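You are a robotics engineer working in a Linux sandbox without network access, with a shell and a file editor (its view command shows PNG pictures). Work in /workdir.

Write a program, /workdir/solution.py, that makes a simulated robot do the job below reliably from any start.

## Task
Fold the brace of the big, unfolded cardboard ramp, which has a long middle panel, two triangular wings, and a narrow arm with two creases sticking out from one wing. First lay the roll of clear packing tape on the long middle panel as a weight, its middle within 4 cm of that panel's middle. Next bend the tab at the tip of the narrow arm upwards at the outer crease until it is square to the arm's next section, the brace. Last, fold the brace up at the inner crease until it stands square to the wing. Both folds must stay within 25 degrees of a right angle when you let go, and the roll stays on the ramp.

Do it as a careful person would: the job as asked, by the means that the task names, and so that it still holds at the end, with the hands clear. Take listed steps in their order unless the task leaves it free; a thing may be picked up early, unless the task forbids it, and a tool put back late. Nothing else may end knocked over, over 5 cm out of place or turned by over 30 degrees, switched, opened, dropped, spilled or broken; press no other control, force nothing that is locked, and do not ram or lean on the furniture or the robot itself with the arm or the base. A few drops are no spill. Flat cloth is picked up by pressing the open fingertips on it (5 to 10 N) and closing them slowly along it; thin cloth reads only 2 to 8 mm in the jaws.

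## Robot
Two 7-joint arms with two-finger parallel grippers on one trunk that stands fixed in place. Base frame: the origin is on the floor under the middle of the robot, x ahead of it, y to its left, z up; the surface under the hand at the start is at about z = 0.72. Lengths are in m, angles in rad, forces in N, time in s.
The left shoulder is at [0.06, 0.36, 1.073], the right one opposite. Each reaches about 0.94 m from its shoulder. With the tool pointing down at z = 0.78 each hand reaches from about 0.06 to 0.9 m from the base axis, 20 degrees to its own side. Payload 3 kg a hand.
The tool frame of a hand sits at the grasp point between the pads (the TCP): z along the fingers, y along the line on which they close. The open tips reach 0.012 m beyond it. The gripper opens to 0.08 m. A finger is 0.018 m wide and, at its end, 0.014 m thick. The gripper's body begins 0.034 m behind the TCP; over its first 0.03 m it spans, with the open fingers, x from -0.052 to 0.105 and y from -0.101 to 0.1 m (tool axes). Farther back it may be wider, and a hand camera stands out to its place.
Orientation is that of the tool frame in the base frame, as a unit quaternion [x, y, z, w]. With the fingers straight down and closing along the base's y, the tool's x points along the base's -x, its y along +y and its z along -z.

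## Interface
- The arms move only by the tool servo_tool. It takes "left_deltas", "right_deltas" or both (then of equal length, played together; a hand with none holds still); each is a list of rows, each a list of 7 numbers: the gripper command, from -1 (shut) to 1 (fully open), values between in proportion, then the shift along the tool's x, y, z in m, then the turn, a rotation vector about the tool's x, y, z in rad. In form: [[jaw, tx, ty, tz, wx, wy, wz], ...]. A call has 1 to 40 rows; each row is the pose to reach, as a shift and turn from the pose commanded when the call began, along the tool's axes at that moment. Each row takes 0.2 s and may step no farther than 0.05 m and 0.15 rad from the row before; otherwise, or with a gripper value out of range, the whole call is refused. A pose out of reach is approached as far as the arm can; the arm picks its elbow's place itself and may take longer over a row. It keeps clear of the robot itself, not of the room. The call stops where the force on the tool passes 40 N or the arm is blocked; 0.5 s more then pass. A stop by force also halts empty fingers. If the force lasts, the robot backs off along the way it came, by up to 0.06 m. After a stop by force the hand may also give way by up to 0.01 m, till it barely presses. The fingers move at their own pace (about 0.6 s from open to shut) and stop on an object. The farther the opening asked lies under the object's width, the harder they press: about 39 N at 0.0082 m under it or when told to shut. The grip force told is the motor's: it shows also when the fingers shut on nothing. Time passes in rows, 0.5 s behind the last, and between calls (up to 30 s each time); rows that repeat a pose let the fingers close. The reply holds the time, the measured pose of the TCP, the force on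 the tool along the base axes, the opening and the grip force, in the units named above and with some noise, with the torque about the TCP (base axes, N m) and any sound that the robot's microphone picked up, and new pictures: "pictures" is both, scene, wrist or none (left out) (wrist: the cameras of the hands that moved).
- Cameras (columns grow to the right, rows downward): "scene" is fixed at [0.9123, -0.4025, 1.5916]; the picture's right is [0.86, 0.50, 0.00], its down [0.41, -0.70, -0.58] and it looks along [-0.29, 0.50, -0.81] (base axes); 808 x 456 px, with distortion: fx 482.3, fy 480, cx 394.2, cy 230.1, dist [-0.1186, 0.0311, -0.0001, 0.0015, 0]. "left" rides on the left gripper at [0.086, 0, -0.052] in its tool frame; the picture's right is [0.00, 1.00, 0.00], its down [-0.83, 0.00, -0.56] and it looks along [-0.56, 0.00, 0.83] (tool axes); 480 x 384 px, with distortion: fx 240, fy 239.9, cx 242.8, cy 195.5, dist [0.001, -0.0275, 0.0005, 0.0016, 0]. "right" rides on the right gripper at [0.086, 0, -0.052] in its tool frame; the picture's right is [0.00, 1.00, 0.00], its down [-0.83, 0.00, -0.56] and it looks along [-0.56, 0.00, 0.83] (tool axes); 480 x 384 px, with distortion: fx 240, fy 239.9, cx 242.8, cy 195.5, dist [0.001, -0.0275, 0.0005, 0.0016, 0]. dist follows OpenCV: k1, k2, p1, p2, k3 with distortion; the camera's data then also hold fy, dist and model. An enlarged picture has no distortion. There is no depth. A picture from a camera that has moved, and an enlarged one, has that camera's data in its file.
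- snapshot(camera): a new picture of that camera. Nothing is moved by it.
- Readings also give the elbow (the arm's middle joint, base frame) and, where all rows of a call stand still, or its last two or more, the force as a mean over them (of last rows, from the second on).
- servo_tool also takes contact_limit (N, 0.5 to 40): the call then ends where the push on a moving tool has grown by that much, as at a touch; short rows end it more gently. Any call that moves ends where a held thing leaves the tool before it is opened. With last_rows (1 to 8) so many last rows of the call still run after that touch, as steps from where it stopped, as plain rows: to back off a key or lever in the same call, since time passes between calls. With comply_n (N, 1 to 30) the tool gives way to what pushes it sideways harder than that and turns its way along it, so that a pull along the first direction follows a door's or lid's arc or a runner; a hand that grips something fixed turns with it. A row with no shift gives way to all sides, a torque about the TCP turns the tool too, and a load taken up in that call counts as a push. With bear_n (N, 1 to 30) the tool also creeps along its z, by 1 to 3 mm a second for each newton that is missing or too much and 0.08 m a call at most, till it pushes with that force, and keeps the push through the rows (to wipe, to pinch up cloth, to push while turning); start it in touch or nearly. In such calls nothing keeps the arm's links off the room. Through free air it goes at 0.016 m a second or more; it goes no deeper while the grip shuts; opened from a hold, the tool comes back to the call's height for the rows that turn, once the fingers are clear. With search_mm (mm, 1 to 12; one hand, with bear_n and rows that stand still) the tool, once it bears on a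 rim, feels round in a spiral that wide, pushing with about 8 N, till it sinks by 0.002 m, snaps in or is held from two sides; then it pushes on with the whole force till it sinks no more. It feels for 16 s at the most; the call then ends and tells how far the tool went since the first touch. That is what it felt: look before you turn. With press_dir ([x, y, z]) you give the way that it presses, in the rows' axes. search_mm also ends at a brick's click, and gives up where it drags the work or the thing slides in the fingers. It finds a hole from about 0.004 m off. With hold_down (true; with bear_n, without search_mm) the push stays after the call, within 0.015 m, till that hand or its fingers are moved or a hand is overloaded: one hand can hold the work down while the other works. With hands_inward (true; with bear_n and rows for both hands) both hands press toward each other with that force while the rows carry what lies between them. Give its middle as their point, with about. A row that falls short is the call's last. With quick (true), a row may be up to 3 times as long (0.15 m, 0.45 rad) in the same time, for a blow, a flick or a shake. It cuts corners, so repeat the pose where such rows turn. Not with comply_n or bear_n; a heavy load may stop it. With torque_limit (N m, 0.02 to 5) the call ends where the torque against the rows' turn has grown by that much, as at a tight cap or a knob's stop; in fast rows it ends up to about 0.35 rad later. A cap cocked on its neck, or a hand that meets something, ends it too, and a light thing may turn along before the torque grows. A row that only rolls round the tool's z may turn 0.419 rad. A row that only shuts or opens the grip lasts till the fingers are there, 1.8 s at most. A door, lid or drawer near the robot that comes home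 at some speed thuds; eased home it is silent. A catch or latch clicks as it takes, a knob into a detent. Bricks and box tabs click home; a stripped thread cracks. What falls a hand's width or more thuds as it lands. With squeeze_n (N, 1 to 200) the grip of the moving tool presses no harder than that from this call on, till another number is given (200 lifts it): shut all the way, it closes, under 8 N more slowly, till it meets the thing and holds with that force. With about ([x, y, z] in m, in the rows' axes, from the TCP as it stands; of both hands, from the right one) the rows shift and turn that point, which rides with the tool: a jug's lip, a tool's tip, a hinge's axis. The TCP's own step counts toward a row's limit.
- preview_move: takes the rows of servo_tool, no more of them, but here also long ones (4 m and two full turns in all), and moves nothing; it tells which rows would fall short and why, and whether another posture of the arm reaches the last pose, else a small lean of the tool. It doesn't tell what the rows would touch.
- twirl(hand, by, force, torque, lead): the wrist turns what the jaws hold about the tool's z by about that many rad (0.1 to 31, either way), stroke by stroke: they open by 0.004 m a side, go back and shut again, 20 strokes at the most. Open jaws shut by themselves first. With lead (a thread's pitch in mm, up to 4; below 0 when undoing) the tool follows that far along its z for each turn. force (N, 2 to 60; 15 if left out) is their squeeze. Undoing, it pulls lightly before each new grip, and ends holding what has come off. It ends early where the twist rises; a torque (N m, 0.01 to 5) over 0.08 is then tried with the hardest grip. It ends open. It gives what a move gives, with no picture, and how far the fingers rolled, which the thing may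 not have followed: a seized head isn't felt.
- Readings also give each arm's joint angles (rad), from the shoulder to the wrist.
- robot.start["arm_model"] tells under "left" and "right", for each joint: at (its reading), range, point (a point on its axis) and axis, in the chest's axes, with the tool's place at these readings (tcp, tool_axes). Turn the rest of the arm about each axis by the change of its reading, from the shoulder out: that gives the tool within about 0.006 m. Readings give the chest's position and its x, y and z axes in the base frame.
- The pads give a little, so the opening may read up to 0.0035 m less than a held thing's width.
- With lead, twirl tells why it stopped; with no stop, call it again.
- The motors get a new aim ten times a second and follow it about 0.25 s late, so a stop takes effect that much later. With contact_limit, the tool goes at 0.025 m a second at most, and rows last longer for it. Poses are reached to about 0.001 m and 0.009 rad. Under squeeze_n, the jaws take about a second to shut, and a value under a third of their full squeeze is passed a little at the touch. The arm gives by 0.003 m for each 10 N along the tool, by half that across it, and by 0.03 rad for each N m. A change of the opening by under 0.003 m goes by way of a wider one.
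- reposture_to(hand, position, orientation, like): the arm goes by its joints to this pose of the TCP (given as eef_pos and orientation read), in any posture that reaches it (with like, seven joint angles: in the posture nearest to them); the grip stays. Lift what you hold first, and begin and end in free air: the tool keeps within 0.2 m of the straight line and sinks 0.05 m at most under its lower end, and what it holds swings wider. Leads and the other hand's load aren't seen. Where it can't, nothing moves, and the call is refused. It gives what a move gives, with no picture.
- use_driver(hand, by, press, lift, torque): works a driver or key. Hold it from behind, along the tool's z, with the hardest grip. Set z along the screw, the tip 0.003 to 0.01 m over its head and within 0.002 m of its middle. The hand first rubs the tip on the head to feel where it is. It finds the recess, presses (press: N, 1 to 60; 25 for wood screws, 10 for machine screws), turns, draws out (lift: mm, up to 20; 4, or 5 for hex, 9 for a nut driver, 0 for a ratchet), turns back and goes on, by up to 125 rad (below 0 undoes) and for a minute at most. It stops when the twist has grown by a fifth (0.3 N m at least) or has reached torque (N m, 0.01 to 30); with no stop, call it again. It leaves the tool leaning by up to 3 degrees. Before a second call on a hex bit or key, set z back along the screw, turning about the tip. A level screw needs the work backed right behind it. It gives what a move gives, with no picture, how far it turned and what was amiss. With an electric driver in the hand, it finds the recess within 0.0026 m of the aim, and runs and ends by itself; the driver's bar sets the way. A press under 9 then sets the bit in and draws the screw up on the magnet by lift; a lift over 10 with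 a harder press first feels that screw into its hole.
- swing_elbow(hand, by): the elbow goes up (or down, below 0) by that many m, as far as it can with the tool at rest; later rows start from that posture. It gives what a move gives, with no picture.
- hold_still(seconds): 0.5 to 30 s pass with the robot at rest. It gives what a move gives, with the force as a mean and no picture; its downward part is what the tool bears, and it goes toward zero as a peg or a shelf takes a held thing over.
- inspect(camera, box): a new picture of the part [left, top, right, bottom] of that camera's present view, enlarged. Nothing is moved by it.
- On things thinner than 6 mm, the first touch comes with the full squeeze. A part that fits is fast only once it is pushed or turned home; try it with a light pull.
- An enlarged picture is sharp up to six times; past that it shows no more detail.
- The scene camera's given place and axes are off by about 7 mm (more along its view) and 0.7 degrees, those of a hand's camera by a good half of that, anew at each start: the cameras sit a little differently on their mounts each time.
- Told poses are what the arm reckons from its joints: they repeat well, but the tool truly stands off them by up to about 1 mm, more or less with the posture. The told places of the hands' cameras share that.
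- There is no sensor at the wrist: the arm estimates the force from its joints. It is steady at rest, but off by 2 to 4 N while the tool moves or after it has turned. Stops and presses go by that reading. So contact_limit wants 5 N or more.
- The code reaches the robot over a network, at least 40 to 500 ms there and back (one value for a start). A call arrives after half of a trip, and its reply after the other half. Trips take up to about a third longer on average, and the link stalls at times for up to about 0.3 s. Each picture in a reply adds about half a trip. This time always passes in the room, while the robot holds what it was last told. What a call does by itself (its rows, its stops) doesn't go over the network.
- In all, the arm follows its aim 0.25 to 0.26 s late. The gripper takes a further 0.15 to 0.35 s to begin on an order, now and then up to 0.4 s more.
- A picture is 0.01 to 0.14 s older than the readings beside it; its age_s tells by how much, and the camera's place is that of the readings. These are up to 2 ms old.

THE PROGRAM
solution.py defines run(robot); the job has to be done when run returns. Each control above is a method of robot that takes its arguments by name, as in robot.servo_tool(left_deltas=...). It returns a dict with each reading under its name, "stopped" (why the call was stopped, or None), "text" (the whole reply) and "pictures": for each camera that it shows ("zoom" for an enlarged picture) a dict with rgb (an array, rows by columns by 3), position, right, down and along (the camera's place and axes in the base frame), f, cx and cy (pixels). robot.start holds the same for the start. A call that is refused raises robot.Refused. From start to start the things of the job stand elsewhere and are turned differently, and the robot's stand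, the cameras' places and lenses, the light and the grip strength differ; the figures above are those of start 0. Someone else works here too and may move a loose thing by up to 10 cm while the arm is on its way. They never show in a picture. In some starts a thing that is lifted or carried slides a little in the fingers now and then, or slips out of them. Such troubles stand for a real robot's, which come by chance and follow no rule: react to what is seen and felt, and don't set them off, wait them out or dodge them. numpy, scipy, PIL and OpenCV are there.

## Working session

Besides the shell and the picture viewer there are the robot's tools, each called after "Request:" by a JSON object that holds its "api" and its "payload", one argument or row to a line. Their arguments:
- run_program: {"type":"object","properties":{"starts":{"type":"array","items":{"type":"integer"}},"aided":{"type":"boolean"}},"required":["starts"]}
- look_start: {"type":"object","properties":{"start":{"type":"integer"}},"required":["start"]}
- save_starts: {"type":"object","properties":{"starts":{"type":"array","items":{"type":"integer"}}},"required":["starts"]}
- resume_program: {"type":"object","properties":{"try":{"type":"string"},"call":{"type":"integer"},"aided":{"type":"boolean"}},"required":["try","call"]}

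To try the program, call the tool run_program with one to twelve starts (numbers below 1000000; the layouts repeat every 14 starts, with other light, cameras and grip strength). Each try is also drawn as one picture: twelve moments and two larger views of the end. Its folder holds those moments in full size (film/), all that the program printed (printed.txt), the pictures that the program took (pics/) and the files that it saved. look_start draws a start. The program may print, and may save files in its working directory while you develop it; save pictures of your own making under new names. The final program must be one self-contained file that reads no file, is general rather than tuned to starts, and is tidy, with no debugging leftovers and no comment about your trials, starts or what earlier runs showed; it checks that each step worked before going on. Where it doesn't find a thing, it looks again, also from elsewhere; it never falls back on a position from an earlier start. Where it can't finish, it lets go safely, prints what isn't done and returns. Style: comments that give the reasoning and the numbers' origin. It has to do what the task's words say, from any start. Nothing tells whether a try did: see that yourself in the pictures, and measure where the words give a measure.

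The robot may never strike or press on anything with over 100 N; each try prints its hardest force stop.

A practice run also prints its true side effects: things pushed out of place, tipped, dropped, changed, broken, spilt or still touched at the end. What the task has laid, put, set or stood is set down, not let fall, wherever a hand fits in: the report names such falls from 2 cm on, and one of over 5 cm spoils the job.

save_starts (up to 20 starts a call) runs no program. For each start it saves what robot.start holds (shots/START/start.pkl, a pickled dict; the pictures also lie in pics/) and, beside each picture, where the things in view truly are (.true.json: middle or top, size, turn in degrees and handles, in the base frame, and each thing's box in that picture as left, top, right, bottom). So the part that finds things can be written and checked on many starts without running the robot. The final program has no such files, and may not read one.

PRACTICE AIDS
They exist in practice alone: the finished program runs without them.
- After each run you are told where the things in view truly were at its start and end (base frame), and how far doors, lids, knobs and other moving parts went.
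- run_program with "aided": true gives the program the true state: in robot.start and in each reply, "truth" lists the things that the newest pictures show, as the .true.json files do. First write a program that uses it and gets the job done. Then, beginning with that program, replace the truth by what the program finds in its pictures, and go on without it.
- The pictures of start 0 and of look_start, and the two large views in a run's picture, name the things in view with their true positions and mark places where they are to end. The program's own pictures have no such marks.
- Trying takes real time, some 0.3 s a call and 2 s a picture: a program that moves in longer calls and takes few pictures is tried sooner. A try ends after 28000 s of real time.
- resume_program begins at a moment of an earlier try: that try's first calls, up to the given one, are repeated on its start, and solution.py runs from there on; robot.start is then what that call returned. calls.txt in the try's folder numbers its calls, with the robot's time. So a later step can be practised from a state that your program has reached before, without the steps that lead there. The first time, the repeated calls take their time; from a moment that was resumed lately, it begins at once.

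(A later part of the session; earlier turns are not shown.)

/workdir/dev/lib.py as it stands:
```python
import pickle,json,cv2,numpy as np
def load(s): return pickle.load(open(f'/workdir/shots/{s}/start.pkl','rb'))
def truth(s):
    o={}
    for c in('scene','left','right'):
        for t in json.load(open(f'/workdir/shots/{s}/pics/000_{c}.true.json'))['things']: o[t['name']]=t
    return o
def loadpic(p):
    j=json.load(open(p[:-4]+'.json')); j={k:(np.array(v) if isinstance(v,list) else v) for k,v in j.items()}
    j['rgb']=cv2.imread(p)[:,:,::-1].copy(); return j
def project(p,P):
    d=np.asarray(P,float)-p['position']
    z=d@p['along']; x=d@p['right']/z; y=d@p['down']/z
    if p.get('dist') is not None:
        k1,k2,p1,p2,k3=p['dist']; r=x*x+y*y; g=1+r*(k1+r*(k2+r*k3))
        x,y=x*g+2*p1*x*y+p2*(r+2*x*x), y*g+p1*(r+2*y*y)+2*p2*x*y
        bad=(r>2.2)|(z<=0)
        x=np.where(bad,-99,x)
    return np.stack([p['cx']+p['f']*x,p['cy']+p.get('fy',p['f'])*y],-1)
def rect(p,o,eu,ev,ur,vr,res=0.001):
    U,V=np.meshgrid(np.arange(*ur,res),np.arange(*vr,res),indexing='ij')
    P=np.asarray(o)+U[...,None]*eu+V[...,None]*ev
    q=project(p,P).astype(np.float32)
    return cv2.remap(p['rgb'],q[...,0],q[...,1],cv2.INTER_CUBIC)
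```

Request:
{"api": "run_program", "payload": {
  "starts": [4,5],
  "aided": true
}}

```text
start 4: the program ran to its end; ended at 157 s after 50 calls; force stops 0; side effects: none; picture: runs/005_start4/film.png
truly, at the start (base frame, m): packing tape roll middle [0.862, -0.153, 0.744], turned -87.0 degrees; cardboard ramp middle [0.755, 0.162, 0.736], turned -83.0 degrees; brace tab middle [0.633, -0.158, 0.8], turned to 24.0 degrees (shut 0.0, open 90.0); ramp brace middle [0.622, -0.072, 0.75], turned to 16.8 degrees (shut 0.0, open 90.0); tape machine cover middle [0.513, -0.455, 0.799], turned to -0.0 degrees (shut 0.0, open 105.0); tape machine lever middle [0.568, -0.545, 0.833], turned to -0.0 degrees (shut 0.0, open 65.0); cutting board middle [0.63, 0.101, 0.726], turned -88.0 degrees; part-used tape roll middle [0.511, -0.455, 0.764], turned -60.0 degrees; tape machine middle [0.558, -0.455, 0.76], turned -90.0 degrees; pencil middle [0.58, -0.315, 0.724], turned 7.0 degrees; braced ramp side middle [0.686, 0.061, 0.734], turned to 0.0 degrees (shut 0.0, open 90.0); steel ruler middle [0.606, 0.308, 0.721], turned -180.0 degrees; golf ball middle [0.749, -0.392, 0.745], turned -90.0 degrees; plain ramp side middle [0.704, 0.239, 0.733], turned to -0.0 degrees (shut 0.0, open 90.0); cardboard strip middle [0.725, -0.335, 0.722], turned 3.0 degrees; golf ball middle [0.762, -0.438, 0.745], turned -90.0 degrees
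truly, at the end (base frame, m): packing tape roll middle [0.862, -0.153, 0.744], turned -87.0 degrees; cardboard ramp middle [0.753, 0.177, 0.737], turned -83.0 degrees; brace tab middle [0.612, 0.021, 0.84], turned to 95.3 degrees (shut 0.0, open 90.0); ramp brace middle [0.617, -0.024, 0.785], turned to 77.4 degrees (shut 0.0, open 90.0); tape machine cover middle [0.513, -0.455, 0.799], turned to -0.0 degrees (shut 0.0, open 105.0); tape machine lever middle [0.568, -0.545, 0.833], turned to -0.0 degrees (shut 0.0, open 65.0); part-used tape roll middle [0.511, -0.455, 0.764], turned -60.0 degrees; tape machine middle [0.558, -0.455, 0.76], turned -90.0 degrees; glue gun switch middle [0.561, -0.678, 0.83], slid to 0.0 (shut 0.0, open 0.007); pencil middle [0.58, -0.315, 0.724], turned 7.0 degrees; hot glue gun middle [0.578, -0.65, 0.774], turned 60.0 degrees; steel ruler middle [0.606, 0.308, 0.721], turned -180.0 degrees; glue stick in the gun middle [0.533, -0.727, 0.825], slid to 0.0 (shut 0.0, open 0.055); glue gun trigger middle [0.572, -0.66, 0.763], turned to -0.0 degrees (shut 0.0, open 20.0); golf ball middle [0.749, -0.392, 0.745], turned -90.0 degrees; cardboard strip middle [0.725, -0.335, 0.722], turned 3.0 degrees
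truly, parts that move: brace tab turns from 0 (shut) to 90 (open) degrees: 24 at the start, 23.8 to 95.3 on the way, 95.3 at the end; ramp brace turns from 0 (shut) to 90 (open) degrees: 16.8 at the start, 15.4 to 77.4 on the way, 77.4 at the end; tape machine cover turns from 0 (shut) to 105 (open) degrees: -0 at the start, -0 to -0 on the way, -0 at the end; tape machine lever turns from 0 (shut) to 65 (open) degrees: -0 at the start, -0 to -0 on the way, -0 at the end; braced ramp side turns from 0 (shut) to 90 (open) degrees: 0 at the start, 0 to 1.1 on the way, 0 at the end; plain ramp side turns from 0 (shut) to 90 (open) degrees: -0 at the start, -0 to -0 on the way, 0 at the end; glue gun switch slides from 0 (shut) to 7 (open) mm: 0 at the start, 0 to 0 on the way, 0 at the end; glue gun trigger turns from 0 (shut) to 20 (open) degrees: -0 at the start, -0 to -0 on the way, -0 at the end
oll [0.862, -0.153, 0.744] 0 piv [0.615, -0.024, 0.738]
left err [-0.001  -0.0008  0.0004] 0.002 q [-0.52  1.19  1.13  1.81 -0.19  0.66  0.35] F [-1.9, 1.3, -0.1] M [0.03, 0.03, 0.22] w 0.0026 t 87.8
   TRUTH tab 91.8 brace 45.0 wing 1.0 ramp [0.751, 0.169, 0.737] -83.0 0 roll [0.862, -0.153, 0.744] 0 piv [0.614, -0.02, 0.741]
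left err [ 0.001  -0.0001 -0.    ] 0.002 q [-0.86  1.63  1.23  1.89 -0.    0.74 -0.29] F [-2.7, 0.3, 0.7] M [0.32, 0.24, 0.28] w 0.0026 t 91.2
   TRUTH tab 95.3 brace 77.4 wing 0.1 ramp [0.753, 0.177, 0.737] -83.0 0 roll [0.862, -0.153, 0.744] 0 piv [0.615, -0.012, 0.738]
left grip 0.0276 0.1 F [-3.5, 0.9, 0.9]
   TRUTH tab 95.3 brace 77.4 wing 0.0 ramp [0.753, 0.177, 0.737] -83.0 0 roll [0.862, -0.153, 0.744] 0 piv [0.615, -0.012, 0.738]
left err [-0.0005  0.0002  0.0001] 0.006 q [-0.97  1.3   1.32  1.99  0.29  0.84 -0.3 ] F [-0.7, -1.0, 0.9] M [0.06, 0.24, -0.27] w 0.0276 t 98.0
   TRUTH tab 95.3 brace 77.4 wing 0.0 ramp [0.753, 0.177, 0.737] -83.0 0 roll [0.862, -0.153, 0.744] 0 piv [0.615, -0.012, 0.738]
left err [ 0.0016  0.0016 -0.0018] 0.007 q [-2.44  0.65  2.28  2.54 -0.52  1.12  0.19] F [0.2, -1.4, -0.2] M [0.18, -0.08, 0.04] w 0.0276 t 102.4
right err [-0.0002  0.0002  0.0009] 0.007 q [ 0.51  0.23  0.16  1.82 -0.04  1.1   0.56] F [-0.4, -1.3, 0.5] M [0.26, -0.29, -0.1] w 0.0801 t 105.8
right err [ 0.0009 -0.0003 -0.0002] 0.011 q [ 0.25  0.6   0.23  1.42 -0.14  1.14 -1.2 ] F [-1.2, -0.3, -2.4] M [-0.15, -0.24, 0.22] w 0.0801 t 109.3
right err [-0.0002 -0.0004 -0.0007] 0.004 q [ 0.1   0.66  0.49  1.37 -0.32  1.19 -2.65] F [-0.6, -1.0, -0.6] M [-0.26, -0.13, 0.16] w 0.0801 t 112.8
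right err [-0.0024  0.0025  0.0004] 0.007 q [-0.34 -0.46  0.18  2.59  0.1   1.01 -0.22] F [0.2, 0.0, -0.7] M [0.34, -0.15, -0.16] w 0.0801 t 118.7
left err [-0.0013 -0.0006 -0.0004] 0.003 q [-1.89 -0.05  2.4   2.08  0.04  1.02  0.61] F [-0.3, -0.4, 1.4] M [0.12, 0.02, 0.05] w 0.0798 t 122.4
left err [-0.      0.0001 -0.0002] 0.006 q [-2.19 -0.67  2.46  1.44  0.43  1.19 -1.23] F [-0.6, -0.3, -0.1] M [0.03, -0.03, 0.07] w 0.0798 t 125.9
left err [-0.0001 -0.0001  0.0007] 0.005 q [-2.16 -0.81  2.42  1.23  0.52  1.28 -2.74] F [-0.2, 1.6, -1.5] M [-0.51, -0.28, 0.25] w 0.0798 t 129.4
left err [-0.0026 -0.0006 -0.0003] 0.009 q [-1.26 -0.76  0.94  2.54  0.64  1.19 -0.74] F [0.9, -0.6, 1.0] M [0.07, -0.03, -0.01] w 0.0798 t 135.3
   TRUTH tab 95.3 brace 77.4 wing 0.0 ramp [0.753, 0.177, 0.737] -83.0 0 roll [0.862, -0.153, 0.744] 0 piv [0.615, -0.012, 0.738]

start 5: the program ran to its end; ended at 138 s after 50 calls; force stops 0; side effects: none; picture: runs/005_start5/film.png
truly, at the start (base frame, m): packing tape roll middle [0.709, -0.148, 0.744], turned -16.0 degrees; cardboard ramp middle [0.655, 0.162, 0.736], turned -83.0 degrees; brace tab middle [0.533, -0.158, 0.8], turned to 24.0 degrees (shut 0.0, open 90.0); ramp brace middle [0.522, -0.072, 0.75], turned to 16.8 degrees (shut 0.0, open 90.0); tape machine cover middle [0.413, -0.455, 0.799], turned to -0.0 degrees (shut 0.0, open 105.0); tape machine lever middle [0.468, -0.545, 0.833], turned to -0.0 degrees (shut 0.0, open 65.0); tape machine middle [0.458, -0.455, 0.76], turned -90.0 degrees; pencil middle [0.48, -0.315, 0.724], turned 7.0 degrees; golf ball middle [0.649, -0.392, 0.745], turned -90.0 degrees; plain ramp side middle [0.604, 0.239, 0.733], turned to -0.0 degrees (shut 0.0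, open 90.0); cardboard strip middle [0.625, -0.335, 0.722], turned 3.0 degrees; cutting board middle [0.53, 0.102, 0.726], turned -87.0 degrees; golf ball middle [0.662, -0.438, 0.745], turned -90.0 degrees; braced ramp side middle [0.586, 0.062, 0.734], turned to 0.0 degrees (shut 0.0, open 90.0); steel ruler middle [0.506, 0.308, 0.721], turned -179.0 degrees; tub lid middle [0.655, -0.415, 0.729], turned -90.0 degrees
truly, at the end (base frame, m): packing tape roll middle [0.709, -0.148, 0.744], turned -16.0 degrees; cardboard ramp middle [0.652, 0.178, 0.737], turned -83.0 degrees; brace tab middle [0.51, 0.022, 0.84], turned to 95.4 degrees (shut 0.0, open 90.0); ramp brace middle [0.515, -0.022, 0.785], turned to 76.8 degrees (shut 0.0, open 90.0); tape machine lever middle [0.468, -0.545, 0.833], turned to -0.0 degrees (shut 0.0, open 65.0); tape machine cover middle [0.413, -0.455, 0.799], turned to -0.0 degrees (shut 0.0, open 105.0); part-used tape roll middle [0.411, -0.455, 0.764], turned -60.0 degrees; tape machine middle [0.458, -0.455, 0.76], turned -90.0 degrees; glue gun switch middle [0.462, -0.678, 0.83], slid to 0.0 (shut 0.0, open 0.007); pencil middle [0.48, -0.315, 0.724], turned 7.0 degrees; steel ruler middle [0.506, 0.308, 0.721], turned -179.0 degrees; hot glue gun middle [0.478, -0.65, 0.774], turned 60.0 degrees; golf ball middle [0.649, -0.392, 0.745], turned -90.0 degrees; golf ball middle [0.662, -0.438, 0.745], turned -90.0 degrees; glue gun trigger middle [0.472, -0.66, 0.763], turned to -0.0 degrees (shut 0.0, open 20.0); glue stick in the gun middle [0.433, -0.727, 0.825], slid to 0.0 (shut 0.0, open 0.055)
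truly, parts that move: brace tab turns from 0 (shut) to 90 (open) degrees: 24 at the start, 22.9 to 95.4 on the way, 95.4 at the end; ramp brace turns from 0 (shut) to 90 (open) degrees: 16.8 at the start, 15.7 to 77.1 on the way, 76.8 at the end; tape machine cover turns from 0 (shut) to 105 (open) degrees: -0 at the start, -0 to -0 on the way, -0 at the end; tape machine lever turns from 0 (shut) to 65 (open) degrees: -0 at the start, -0 to -0 on the way, -0 at the end; plain ramp side turns from 0 (shut) to 90 (open) degrees: -0 at the start, -0 to -0 on the way, 0 at the end; braced ramp side turns from 0 (shut) to 90 (open) degrees: 0 at the start, 0 to 0.9 on the way, 0 at the end; glue stick in the gun slides from 0 (shut) to 55 (open) mm: 0 at the start, 0 to 0 on the way, 0 at the end; loose tape end turns from -12 (shut) to 100 (open) degrees: 0 at the start, 0 to 0 on the way, 0 at the end
0.654, 0.165, 0.737] -83.0 0 roll [0.709, -0.148, 0.744] 0 piv [0.516, -0.023, 0.738]
left err [ 0.0009 -0.0002 -0.0008] 0.005 q [-0.62  1.06  1.16  2.17 -0.09  0.44  0.31] F [0.4, -0.4, 0.9] M [-0.28, -0.11, 0.12] w 0.003 t 76.5
   TRUTH tab 92.2 brace 44.6 wing 0.9 ramp [0.654, 0.17, 0.737] -83.0 0 roll [0.709, -0.148, 0.744] 0 piv [0.516, -0.018, 0.742]
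left err [-0.0005  0.0006  0.0009] 0.006 q [-1.05  1.62  1.17  2.26 -0.06  0.55 -0.3 ] F [2.2, -1.6, 3.0] M [0.0, -0.46, 0.03] w 0.003 t 79.3
   TRUTH tab 95.2 brace 77.1 wing 0.3 ramp [0.651, 0.179, 0.737] -83.0 0 roll [0.709, -0.148, 0.744] 0 piv [0.514, -0.01, 0.739]
left grip 0.0278 0.1 F [2.1, -0.9, 2.9]
   TRUTH tab 95.4 brace 76.8 wing 0.0 ramp [0.652, 0.178, 0.737] -83.0 0 roll [0.709, -0.148, 0.744] 0 piv [0.513, -0.009, 0.738]
left err [-0.0004  0.0004 -0.0007] 0.007 q [-1.19  1.38  1.38  2.36  0.16  0.65 -0.24] F [0.3, -1.9, 2.1] M [0.01, -0.27, 0.0] w 0.0278 t 84.5
   TRUTH tab 95.4 brace 76.8 wing 0.0 ramp [0.652, 0.178, 0.737] -83.0 0 roll [0.709, -0.148, 0.744] 0 piv [0.513, -0.009, 0.738]
left err [-0.0002  0.     -0.0004] 0.005 q [-2.4   0.69  2.25  2.54 -0.57  1.15  0.24] F [0.4, 1.2, 0.8] M [-0.25, 0.0, 0.14] w 0.0278 t 87.7
right err [ 0.0012  0.0004 -0.0013] 0.005 q [ 0.54  0.02  0.23  2.11 -0.01  1.02  0.65] F [-2.8, 1.7, 0.5] M [-0.06, -0.45, 0.13] w 0.0798 t 90.5
right err [-0.     -0.0007  0.0005] 0.003 q [ 0.3   0.31  0.21  1.85 -0.08  0.99 -1.15] F [-1.9, 5.9, 2.2] M [-0.52, -0.12, 0.01] w 0.0798 t 93.7
right err [ 0.0002 -0.0001 -0.0005] 0.006 q [ 0.17  0.35  0.39  1.82 -0.15  1.   -2.65] F [-2.1, 5.2, 0.5] M [-0.34, -0.11, -0.22] w 0.0798 t 96.8
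right err [-0.0018  0.0004  0.0005] 0.009 q [-0.29 -0.46  0.13  2.58  0.07  1.01 -0.2 ] F [-0.7, 3.6, -0.5] M [-0.24, -0.11, 0.13] w 0.0798 t 102.4
left err [ 0.0005 -0.0005  0.0007] 0.004 q [-1.8   0.27  2.45  2.35 -0.2   1.    0.9 ] F [0.6, 0.8, 0.9] M [-0.27, -0.09, 0.11] w 0.08 t 105.4
left err [-0.0004  0.0006 -0.0006] 0.006 q [-1.95 -0.37  2.4   1.88  0.29  1.01 -1.12] F [2.1, 0.8, 0.9] M [-0.13, 0.2, 0.06] w 0.08 t 108.5
left err [0.0003 0.0002 0.0002] 0.007 q [-1.97 -0.48  2.46  1.72  0.34  1.06 -2.64] F [2.2, 0.6, 1.6] M [-0.12, -0.01, -0.08] w 0.08 t 111.6
left err [-0.0022 -0.0012  0.0002] 0.004 q [-2.45  0.66  2.3   2.54 -0.53  1.13  0.21] F [0.9, 0.0, 0.6] M [-0.3, -0.04, -0.09] w 0.08 t 117.2
   TRUTH tab 95.4 brace 76.8 wing 0.0 ramp [0.652, 0.178, 0.737] -83.0 0 roll [0.709, -0.148, 0.744] 0 piv [0.513, -0.009, 0.738]
```

```bash
cd /workdir; ls runs runs/004*; for r in runs/004* runs/005*; do cat $r/printed.txt | cut -c1-170 | sed -n '10,45p'; tail -1 $r/printed.txt; done
```

```text
runs:
002_start7
003_start7
005_start4
005_start5
right err [ 0.0001  0.0013 -0.0005] 0.008 q [-0.49  0.61  0.48  1.83  0.61  1.13 -0.58] F [0.5, 0.8, -0.6] M [0.24, -0.05, 0.09] w 0.0481 t 35.0
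right err [-0.0003  0.      0.0004] 0.005 q [-0.43  0.66  0.51  1.89  0.66  0.98 -0.61] F [-1.2, -1.0, -1.0] M [0.16, -0.33, -0.1] w 0.0481 t 36.6
right err [ 0.0004  0.     -0.0001] 0.006 q [-0.37  0.73  0.52  1.9   0.68  0.89 -0.61] F [0.3, -0.1, 0.0] M [0.15, -0.26, 0.26] w 0.0481 t 38.6
right grip 0.0026 44.2 F [0.4, -0.3, -0.1]
   TRUTH tab 23.8 brace 17.2 wing 0.0 ramp [0.755, 0.162, 0.737] -83.0 0 roll [0.862, -0.153, 0.744] 0 piv [0.616, -0.026, 0.738]
right err [-0.0001 -0.0005 -0.0008] 0.002 q [ 0.5   0.61  0.    1.75 -0.29  0.99  0.57] F [0.9, 0.2, -1.8] M [0.13, 0.1, -0.16] w 0.0026 t 46.6
   TRUTH tab 90.9 brace 15.8 wing 0.0 ramp [0.754, 0.163, 0.737] -83.0 0 roll [0.862, -0.153, 0.744] 0 piv [0.615, -0.025, 0.738]
right grip 0.0484 0.1 F [0.6, 0.5, -2.0]
right err [-0.0002  0.0003  0.0006] 0.003 q [ 0.53  0.52  0.03  1.59 -0.25  1.25  0.55] F [1.6, -0.3, -0.3] M [0.22, 0.09, -0.05] w 0.0484 t 51.4
   TRUTH tab 90.9 brace 15.7 wing -0.0 ramp [0.754, 0.162, 0.736] -83.0 0 roll [0.862, -0.153, 0.744] 0 piv [0.615, -0.025, 0.738]
right err [ 0.0005 -0.0001  0.0006] 0.007 q [ 0.16 -0.47 -0.29  2.58 -0.16  1.01 -0.03] F [0.7, 0.6, -1.4] M [0.07, -0.08, -0.01] w 0.0484 t 55.0
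left err [-0.      0.0015 -0.001 ] 0.004 q [-0.11  0.05  0.63  2.07 -0.04  1.03  0.66] F [-0.4, 0.0, -0.4] M [0.01, -0.02, 0.18] w 0.0801 t 58.7
left err [-0.0007 -0.0004  0.0002] 0.008 q [-0.09  0.68  0.72  1.44 -0.47  1.2  -0.75] F [-1.2, -0.1, 0.9] M [-0.13, -0.21, 0.02] w 0.0801 t 62.3
left err [0.001  0.0002 0.0007] 0.008 q [-0.05  0.9   0.92  1.2  -0.69  1.35 -2.2 ] F [-0.5, -0.9, 0.4] M [-0.16, 0.01, 0.04] w 0.0801 t 66.6
left err [-0.001  -0.0018  0.0004] 0.003 q [-1.   -0.58  0.73  2.56  0.43  1.08 -0.57] F [1.5, -1.2, 2.9] M [0.09, 0.0, 0.11] w 0.0801 t 72.5
   TRUTH tab 90.9 brace 15.7 wing -0.0 ramp [0.754, 0.162, 0.736] -83.0 0 roll [0.862, -0.153, 0.744] 0 piv [0.615, -0.025, 0.738]
left err [0.0003 0.0011 0.0006] 0.006 q [-0.04  0.97  0.88  1.23 -0.26  1.28  0.74] F [-0.6, 0.1, 0.2] M [0.05, -0.11, 0.1] w 0.0481 t 77.6
left err [-0.0005 -0.0009 -0.0016] 0.006 q [-0.03  1.03  0.86  1.32 -0.3   1.13  0.78] F [0.8, 0.9, 0.3] M [-0.04, 0.28, 0.32] w 0.0481 t 80.1
left err [-0.0002  0.0007  0.0002] 0.007 q [ 0.01  1.08  0.83  1.35 -0.32  1.05  0.78] F [-1.9, -0.5, 2.5] M [0.26, -0.29, 0.11] w 0.0481 t 82.0
left grip 0.0026 44.1 F [-0.9, -0.5, 2.2]
   TRUTH tab 91.3 brace 15.4 wing 0.0 ramp [0.754, 0.164, 0.737] -83.0 0 roll [0.862, -0.153, 0.744] 0 piv [0.615, -0.024, 0.738]
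left err [-0.001  -0.0008  0.0004] 0.002 q [-0.52  1.19  1.13  1.81 -0.19  0.66  0.35] F [-1.9, 1.3, -0.1] M [0.03, 0.03, 0.22] w 0.0026 t 87.8
   TRUTH tab 91.8 brace 45.0 wing 1.0 ramp [0.751, 0.169, 0.737] -83.0 0 roll [0.862, -0.153, 0.744] 0 piv [0.614, -0.02, 0.741]
left err [ 0.001  -0.0001 -0.    ] 0.002 q [-0.86  1.63  1.23  1.89 -0.    0.74 -0.29] F [-2.7, 0.3, 0.7] M [0.32, 0.24, 0.28] w 0.0026 t 91.2
   TRUTH tab 95.3 brace 77.4 wing 0.1 ramp [0.753, 0.177, 0.737] -83.0 0 roll [0.862, -0.153, 0.744] 0 piv [0.615, -0.012, 0.738]
left grip 0.0276 0.1 F [-3.5, 0.9, 0.9]
   TRUTH tab 95.3 brace 77.4 wing 0.0 ramp [0.753, 0.177, 0.737] -83.0 0 roll [0.862, -0.153, 0.744] 0 piv [0.615, -0.012, 0.738]
left err [-0.0005  0.0002  0.0001] 0.006 q [-0.97  1.3   1.32  1.99  0.29  0.84 -0.3 ] F [-0.7, -1.0, 0.9] M [0.06, 0.24, -0.27] w 0.0276 t 98.0
   TRUTH tab 95.3 brace 77.4 wing 0.0 ramp [0.753, 0.177, 0.737] -83.0 0 roll [0.862, -0.153, 0.744] 0 piv [0.615, -0.012, 0.738]
left err [ 0.0016  0.0016 -0.0018] 0.007 q [-2.44  0.65  2.28  2.54 -0.52  1.12  0.19] F [0.2, -1.4, -0.2] M [0.18, -0.08, 0.04] w 0.0276 t 102.4
right err [-0.0002  0.0002  0.0009] 0.007 q [ 0.51  0.23  0.16  1.82 -0.04  1.1   0.56] F [-0.4, -1.3, 0.5] M [0.26, -0.29, -0.1] w 0.0801 t 105.8
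right err [ 0.0009 -0.0003 -0.0002] 0.011 q [ 0.25  0.6   0.23  1.42 -0.14  1.14 -1.2 ] F [-1.2, -0.3, -2.4] M [-0.15, -0.24, 0.22] w 0.0801 t 109.3
right err [-0.0002 -0.0004 -0.0007] 0.004 q [ 0.1   0.66  0.49  1.37 -0.32  1.19 -2.65] F [-0.6, -1.0, -0.6] M [-0.26, -0.13, 0.16] w 0.0801 t 112.8
right err [-0.0024  0.0025  0.0004] 0.007 q [-0.34 -0.46  0.18  2.59  0.1   1.01 -0.22] F [0.2, 0.0, -0.7] M [0.34, -0.15, -0.16] w 0.0801 t 118.7
left err [-0.0013 -0.0006 -0.0004] 0.003 q [-1.89 -0.05  2.4   2.08  0.04  1.02  0.61] F [-0.3, -0.4, 1.4] M [0.12, 0.02, 0.05] w 0.0798 t 122.4
left err [-0.      0.0001 -0.0002] 0.006 q [-2.19 -0.67  2.46  1.44  0.43  1.19 -1.23] F [-0.6, -0.3, -0.1] M [0.03, -0.03, 0.07] w 0.0798 t 125.9
   TRUTH tab 95.3 brace 77.4 wing 0.0 ramp [0.753, 0.177, 0.737] -83.0 0 roll [0.862, -0.153, 0.744] 0 piv [0.615, -0.012, 0.738]
right_orientation: [0.001, 1.0, 0.0, 0.0]
right_ft_force: [-0.8, 2.4, 0.0]
right_moment: [-0.1, -0.07, 0.09]
right_width: 0.08
right_gripper_force: 0.0
right_joint angles: [-0.066, -0.449, -0.082, 2.585, -0.042, 1.004, -0.117]
right_elbow: [-0.0028, -0.3632, 1.393]
left joints allow a turn about the tool's z of: [4.189, -3.142]
chest position: [0.0, -0.0002, 1.0732]
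chest axes: [[1.0, 0.0, 0.0001], [0.0, 1.0, 0.0], [-0.0001, 0.0, 1.0]]
right err [-0.0004 -0.0015 -0.0002] 0.000 q [ 0.29  0.    0.48  2.12 -0.    1.02  0.64] F [-1.0, 1.3, -0.2] M [-0.1, -0.05, 0.03] w 0.08 t 18.4
right err [-0.0005  0.0012 -0.0001] 0.006 q [ 0.09  0.33  0.44  1.85 -0.16  1.   -1.09] F [-2.7, 4.0, 1.6] M [-0.39, -0.29, -0.11] w 0.08 t 22.4
right err [ 0.0003 -0.0003  0.0003] 0.007 q [-0.07  0.4   0.66  1.82 -0.29  1.02 -2.57] F [-1.5, 4.9, 1.4] M [-0.47, 0.01, -0.21] w 0.08 t 25.5
right err [-0.001   0.0012  0.0009] 0.003 q [-0.59 -0.49  0.42  2.58  0.23  1.03 -0.34] F [-2.3, 2.2, 1.7] M [-0.16, -0.12, 0.0] w 0.08 t 31.0
right err [-0.0004  0.0005  0.    ] 0.010 q [-0.46  0.33  0.4   2.2   0.78  1.09 -0.76] F [-0.4, 2.3, -0.3] M [0.11, 0.11, -0.08] w 0.0481 t 33.1
right err [ 0.0005 -0.0016 -0.0009] 0.007 q [-0.39  0.42  0.45  2.24  0.86  0.94 -0.8 ] F [-0.7, 3.3, 0.0] M [-0.13, 0.06, 0.05] w 0.0481 t 34.3
right err [-0.0003  0.0003  0.0002] 0.005 q [-0.37  0.51  0.51  2.25  0.91  0.82 -0.83] F [-2.1, 2.7, -0.1] M [0.0, -0.1, 0.01] w 0.0481 t 35.8
right grip 0.0028 25.1 F [-1.4, 2.5, 0.1]
   TRUTH tab 22.9 brace 17.5 wing 0.0 ramp [0.655, 0.163, 0.736] -83.0 0 roll [0.709, -0.148, 0.744] 0 piv [0.516, -0.025, 0.738]
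right err [-0.     -0.0001 -0.0002] 0.006 q [ 0.5   0.41  0.08  2.1  -0.33  0.88  0.72] F [-1.7, 2.7, -0.6] M [-0.24, -0.25, 0.19] w 0.0028 t 43.0
   TRUTH tab 90.9 brace 16.0 wing 0.0 ramp [0.655, 0.162, 0.737] -83.0 0 roll [0.709, -0.148, 0.744] 0 piv [0.516, -0.025, 0.738]
right grip 0.0478 0.1 F [-1.1, 2.5, -0.7]
right err [ 0.001  -0.0005 -0.0009] 0.005 q [ 0.52  0.28  0.12  1.95 -0.27  1.15  0.67] F [-1.4, 0.7, 1.5] M [0.09, -0.21, 0.16] w 0.0478 t 47.8
   TRUTH tab 90.8 brace 16.1 wing -0.0 ramp [0.655, 0.163, 0.736] -83.0 0 roll [0.709, -0.148, 0.744] 0 piv [0.516, -0.025, 0.738]
right err [-0.0006  0.0001  0.0002] 0.011 q [ 0.15 -0.46 -0.3   2.58 -0.14  1.02 -0.04] F [-3.3, 1.3, -0.8] M [-0.02, -0.16, 0.01] w 0.0478 t 50.7
left err [-0.0004 -0.0002  0.0006] 0.003 q [-0.06 -0.26  0.66  2.35  0.19  1.    0.6 ] F [1.4, 1.5, 0.6] M [-0.32, 0.07, 0.06] w 0.08 t 53.3
left err [ 0.0006 -0.     -0.0005] 0.007 q [-0.1   0.36  0.68  1.87 -0.26  1.   -0.77] F [1.7, -0.9, 0.0] M [-0.19, -0.01, 0.0] w 0.08 t 56.5
left err [0.0006 0.0008 0.0005] 0.008 q [-0.15  0.56  0.88  1.71 -0.48  1.1  -2.14] F [2.1, 0.4, 1.5] M [-0.05, 0.08, 0.19] w 0.08 t 59.6
left err [-0.0029 -0.0013  0.0018] 0.004 q [-0.89 -0.54  0.62  2.56  0.35  1.06 -0.51] F [1.6, 0.4, -1.0] M [-0.26, -0.08, 0.07] w 0.08 t 65.1
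   TRUTH tab 90.8 brace 16.1 wing -0.0 ramp [0.655, 0.163, 0.736] -83.0 0 roll [0.709, -0.148, 0.744] 0 piv [0.516, -0.025, 0.738]
left err [ 0.0005  0.     -0.0014] 0.009 q [-0.19  0.71  0.93  1.73 -0.12  1.03  0.77] F [-0.4, 0.9, 2.9] M [-0.32, 0.15, 0.11] w 0.0481 t 69.0
left err [ 0.0005 -0.0007  0.0008] 0.005 q [-0.12  0.78  0.88  1.79 -0.16  0.87  0.79] F [1.9, 0.2, 0.0] M [-0.21, 0.24, 0.07] w 0.0481 t 70.2
left err [ 0.0001  0.0001 -0.0005] 0.003 q [-0.05  0.84  0.82  1.8  -0.18  0.79  0.8 ] F [0.3, 2.2, 2.1] M [-0.32, -0.04, 0.27] w 0.0481 t 71.7
left grip 0.0028 24.9 F [0.7, 1.5, 1.7]
   TRUTH tab 91.2 brace 15.7 wing 0.0 ramp [0.654, 0.165, 0.737] -83.0 0 roll [0.709, -0.148, 0.744] 0 piv [0.516, -0.023, 0.738]
left err [ 0.0009 -0.0002 -0.0008] 0.005 q [-0.62  1.06  1.16  2.17 -0.09  0.44  0.31] F [0.4, -0.4, 0.9] M [-0.28, -0.11, 0.12] w 0.003 t 76.5
   TRUTH tab 95.4 brace 76.8 wing 0.0 ramp [0.652, 0.178, 0.737] -83.0 0 roll [0.709, -0.148, 0.744] 0 piv [0.513, -0.009, 0.738]ls: cannot access 'runs/004*': No such file or directory
cat: 'runs/004*/printed.txt': No such file or directory
tail: cannot open 'runs/004*/printed.txt' for reading: No such file or directory
```

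```bash
cd /workdir; ls runs/005_start4; cat > dev/showlog.py <<'E'
import pickle,sys,cv2,numpy as np
L=pickle.load(open(sys.argv[1]+'/log.pkl','rb'))
ims=[]
for i in map(int,sys.argv[2].split(',')):
    for c,p in L[i][0].items():
        if c in('left','right'):
            im=p['rgb'][:,:,::-1].copy();cv2.putText(im,f'{i} {c}',(5,18),0,.6,(0,255,255),2);ims.append(im)
while len(ims)%4: ims.append(ims[0]*0)
cv2.imwrite('/workdir/dev/o.png',np.vstack([np.hstack(ims[i:i+4]) for i in range(0,len(ims),4)]))
print([(i,list(l[0])) for i,l in enumerate(L) if list(l[0])!=['scene']])
E
python3 dev/showlog.py runs/005_start4 1,2,3,8,14,16,20,29,30,31,33,34
```

```text
calls.txt
film
film.png
log.pkl
pics
printed.txt
solution.py
[(0, ['scene', 'right', 'left']), (1, ['left']), (2, ['left']), (3, ['left']), (4, ['right']), (5, ['right']), (6, ['right']), (7, ['scene', 'right']), (8, ['right']), (9, ['right']), (11, ['right']), (14, ['left']), (15, ['left']), (16, ['left']), (18, ['scene', 'left']), (19, ['left']), (20, ['left']), (22, ['left']), (24, ['left']), (26, ['zoom']), (29, ['right']), (30, ['right']), (31, ['right']), (32, ['left']), (33, ['left']), (34, ['left'])]
```

View /workdir/runs/005_start4/film.png

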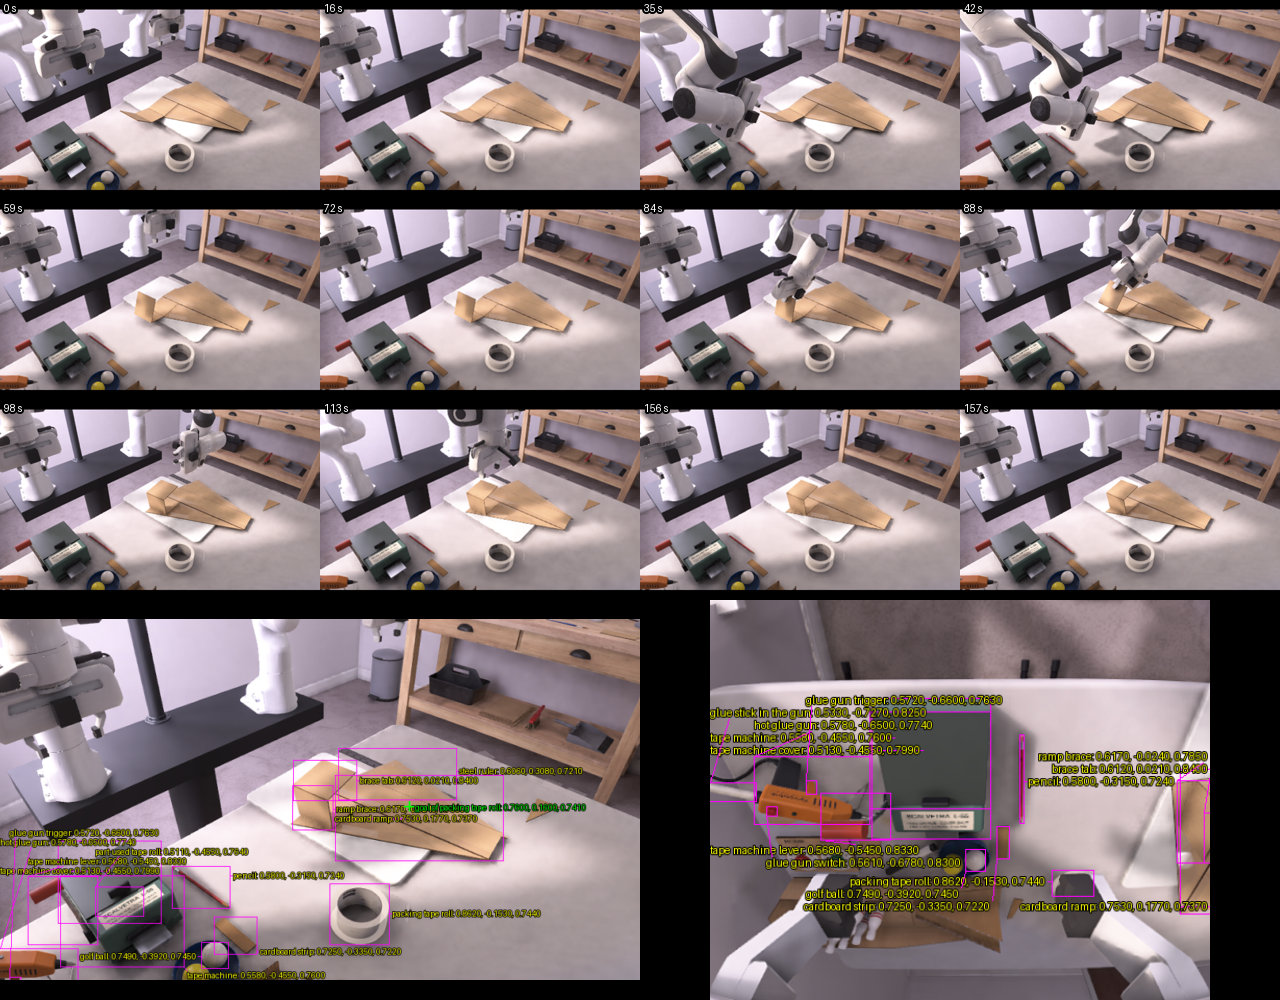

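View /workdir/dev/o.png

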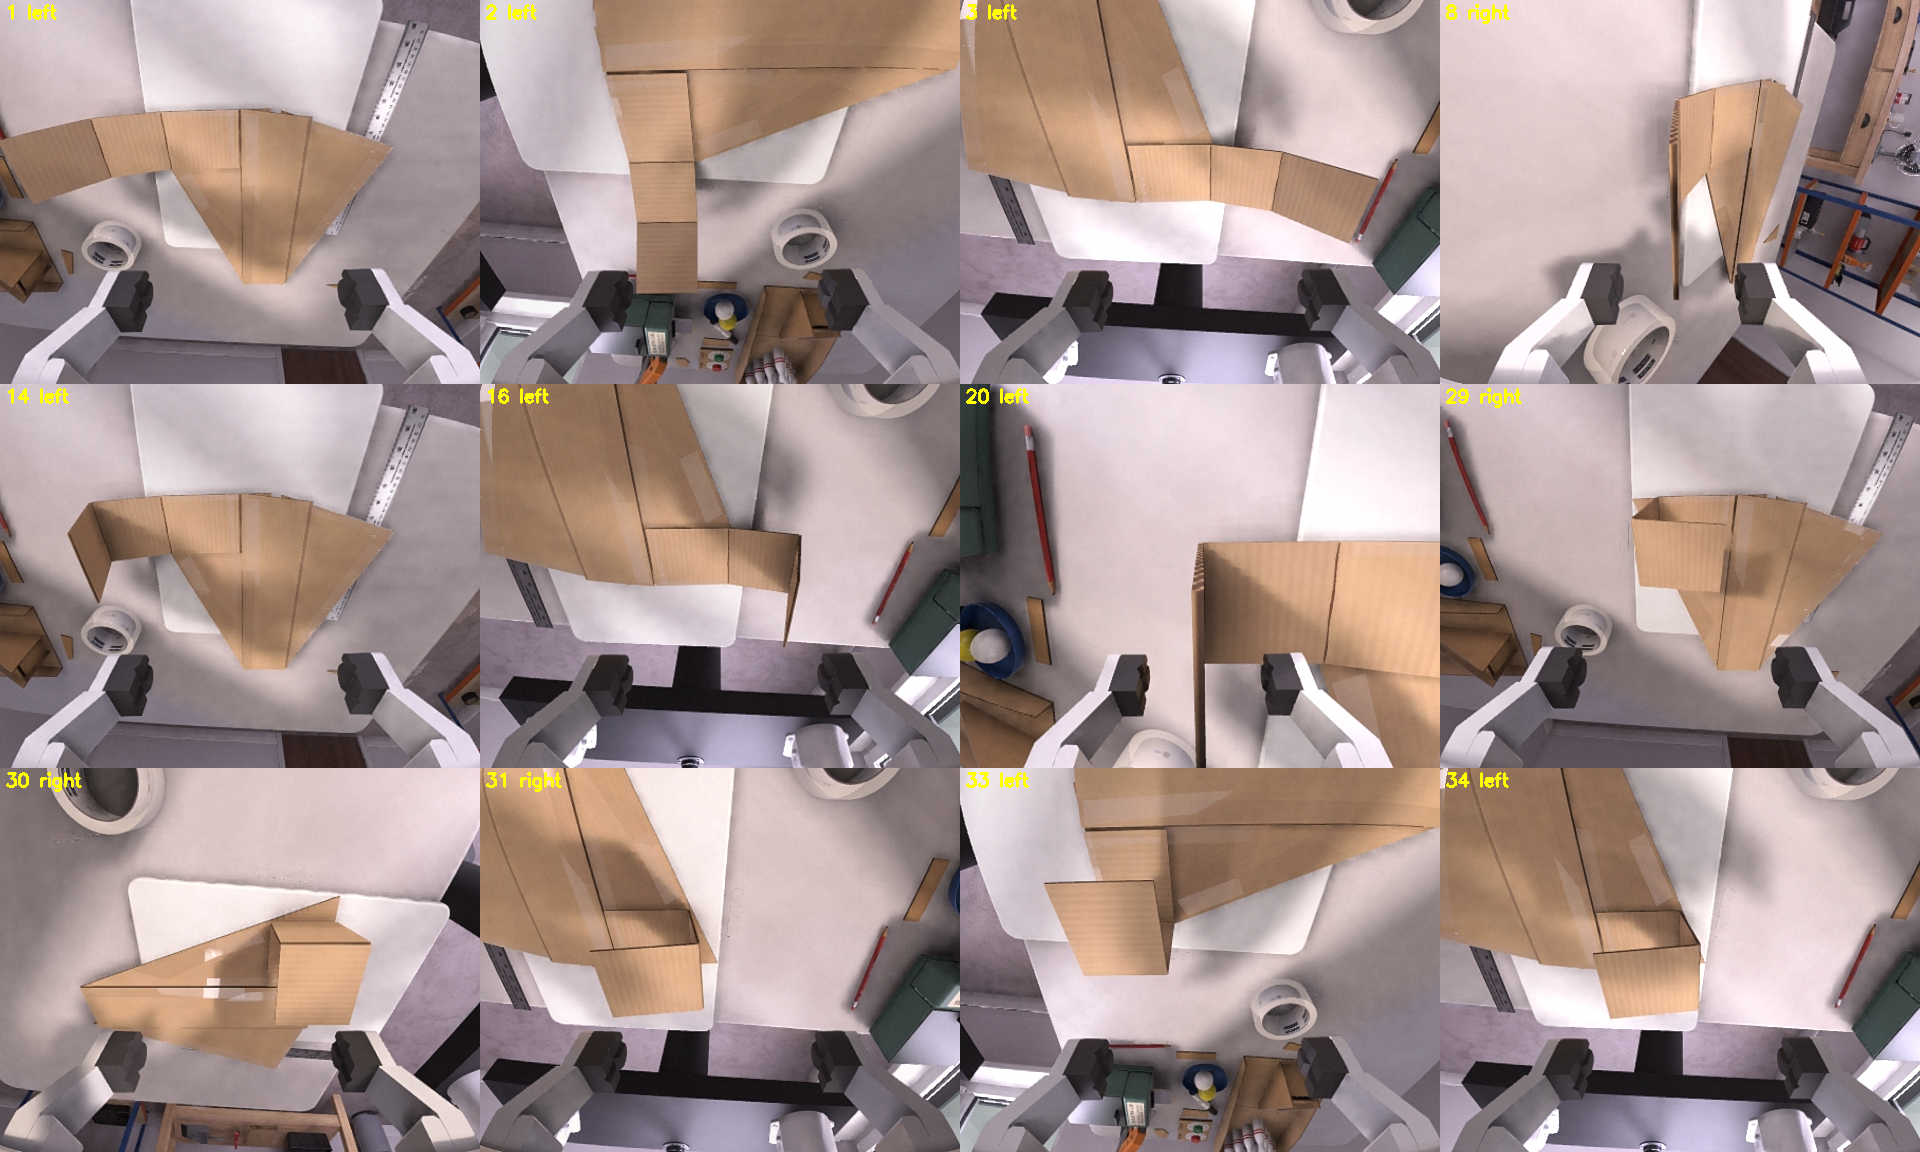

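```bash
cd /workdir/dev; cat > c1.py <<'E'
from lib import *
import os
a=np.radians(7);eu=np.array([np.cos(a),np.sin(a),0]);ev=np.array([-np.sin(a),np.cos(a),0])
rows=[]
for s in sorted(map(int,os.listdir('/workdir/shots'))):
    d=load(s);T=truth(s);o=np.array(T['cardboard ramp']['centre'])
    for c in('scene','left'):
        p=d['pictures'][c]
        def st(ur,vr):
            im=rect(p,o,eu,ev,ur,vr,0.004).reshape(-1,3).astype(float);im=im[im.sum(1)>0]
            if len(im)<10: return [np.nan]*6
            f=(im[:,0]-im[:,2])/(im[:,0]+im[:,2]+10);g=(im[:,1]-im[:,2])/(im[:,1]+im[:,2]+10)
            return [*np.percentile(f,[10,90]),*np.percentile(g,[10,90]),*np.percentile(im[:,1],[10,90])]
        rows.append(st((-.14,.1),(-.04,.08))+st((.13,.25),(-.2,-.11))+st((-.3,-.23),(-.18,.08)))
R=np.array(rows);np.set_printoptions(precision=2,suppress=True,linewidth=200)
for n,k in(('card',0),('table',6),('board',12)):
    print(n,'min',np.nanmin(R[:,k:k+6],0),'max',np.nanmax(R[:,k:k+6],0))
print('gap rb',np.sort(R[:,0]-R[:,7])[:10],'gap gb',np.sort(R[:,2]-R[:,9])[:10])
ims=[]
for s in(13,102,105,108,110,111,900015,900018):
    p=load(s)['pictures']['right'];im=p['rgb'].astype(np.float32);f=(im[...,0]-im[...,2])/(im[...,0]+im[...,2]+10)
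    ims.append(np.vstack([p['rgb'][:,:,::-1],cv2.cvtColor(np.clip(f*600+80,0,255).astype(np.uint8),cv2.COLOR_GRAY2BGR)]))
cv2.imwrite('o.png',cv2.resize(np.vstack([np.hstack(ims[:4]),np.hstack(ims[4:])]),None,fx=.75,fy=.75,interpolation=cv2.INTER_AREA))
E
python3 c1.py
```

```text
card min [ 0.07  0.1   0.    0.03 85.   96.  ] max [  0.23   0.26   0.11   0.14 179.   216.  ]
table min [ -0.12  -0.1   -0.11  -0.09  28.   103.  ] max [  0.05   0.07  -0.     0.01 203.   214.  ]
board min [ -0.12  -0.11  -0.1   -0.09  43.   146.6 ] max [  0.01   0.04   0.     0.01 254.   255.  ]
gap rb [0.14 0.14 0.14 0.14 0.15 0.15 0.15 0.15 0.16 0.16] gap gb [0.08 0.08 0.09 0.09 0.09 0.09 0.09 0.09 0.09 0.09]
```

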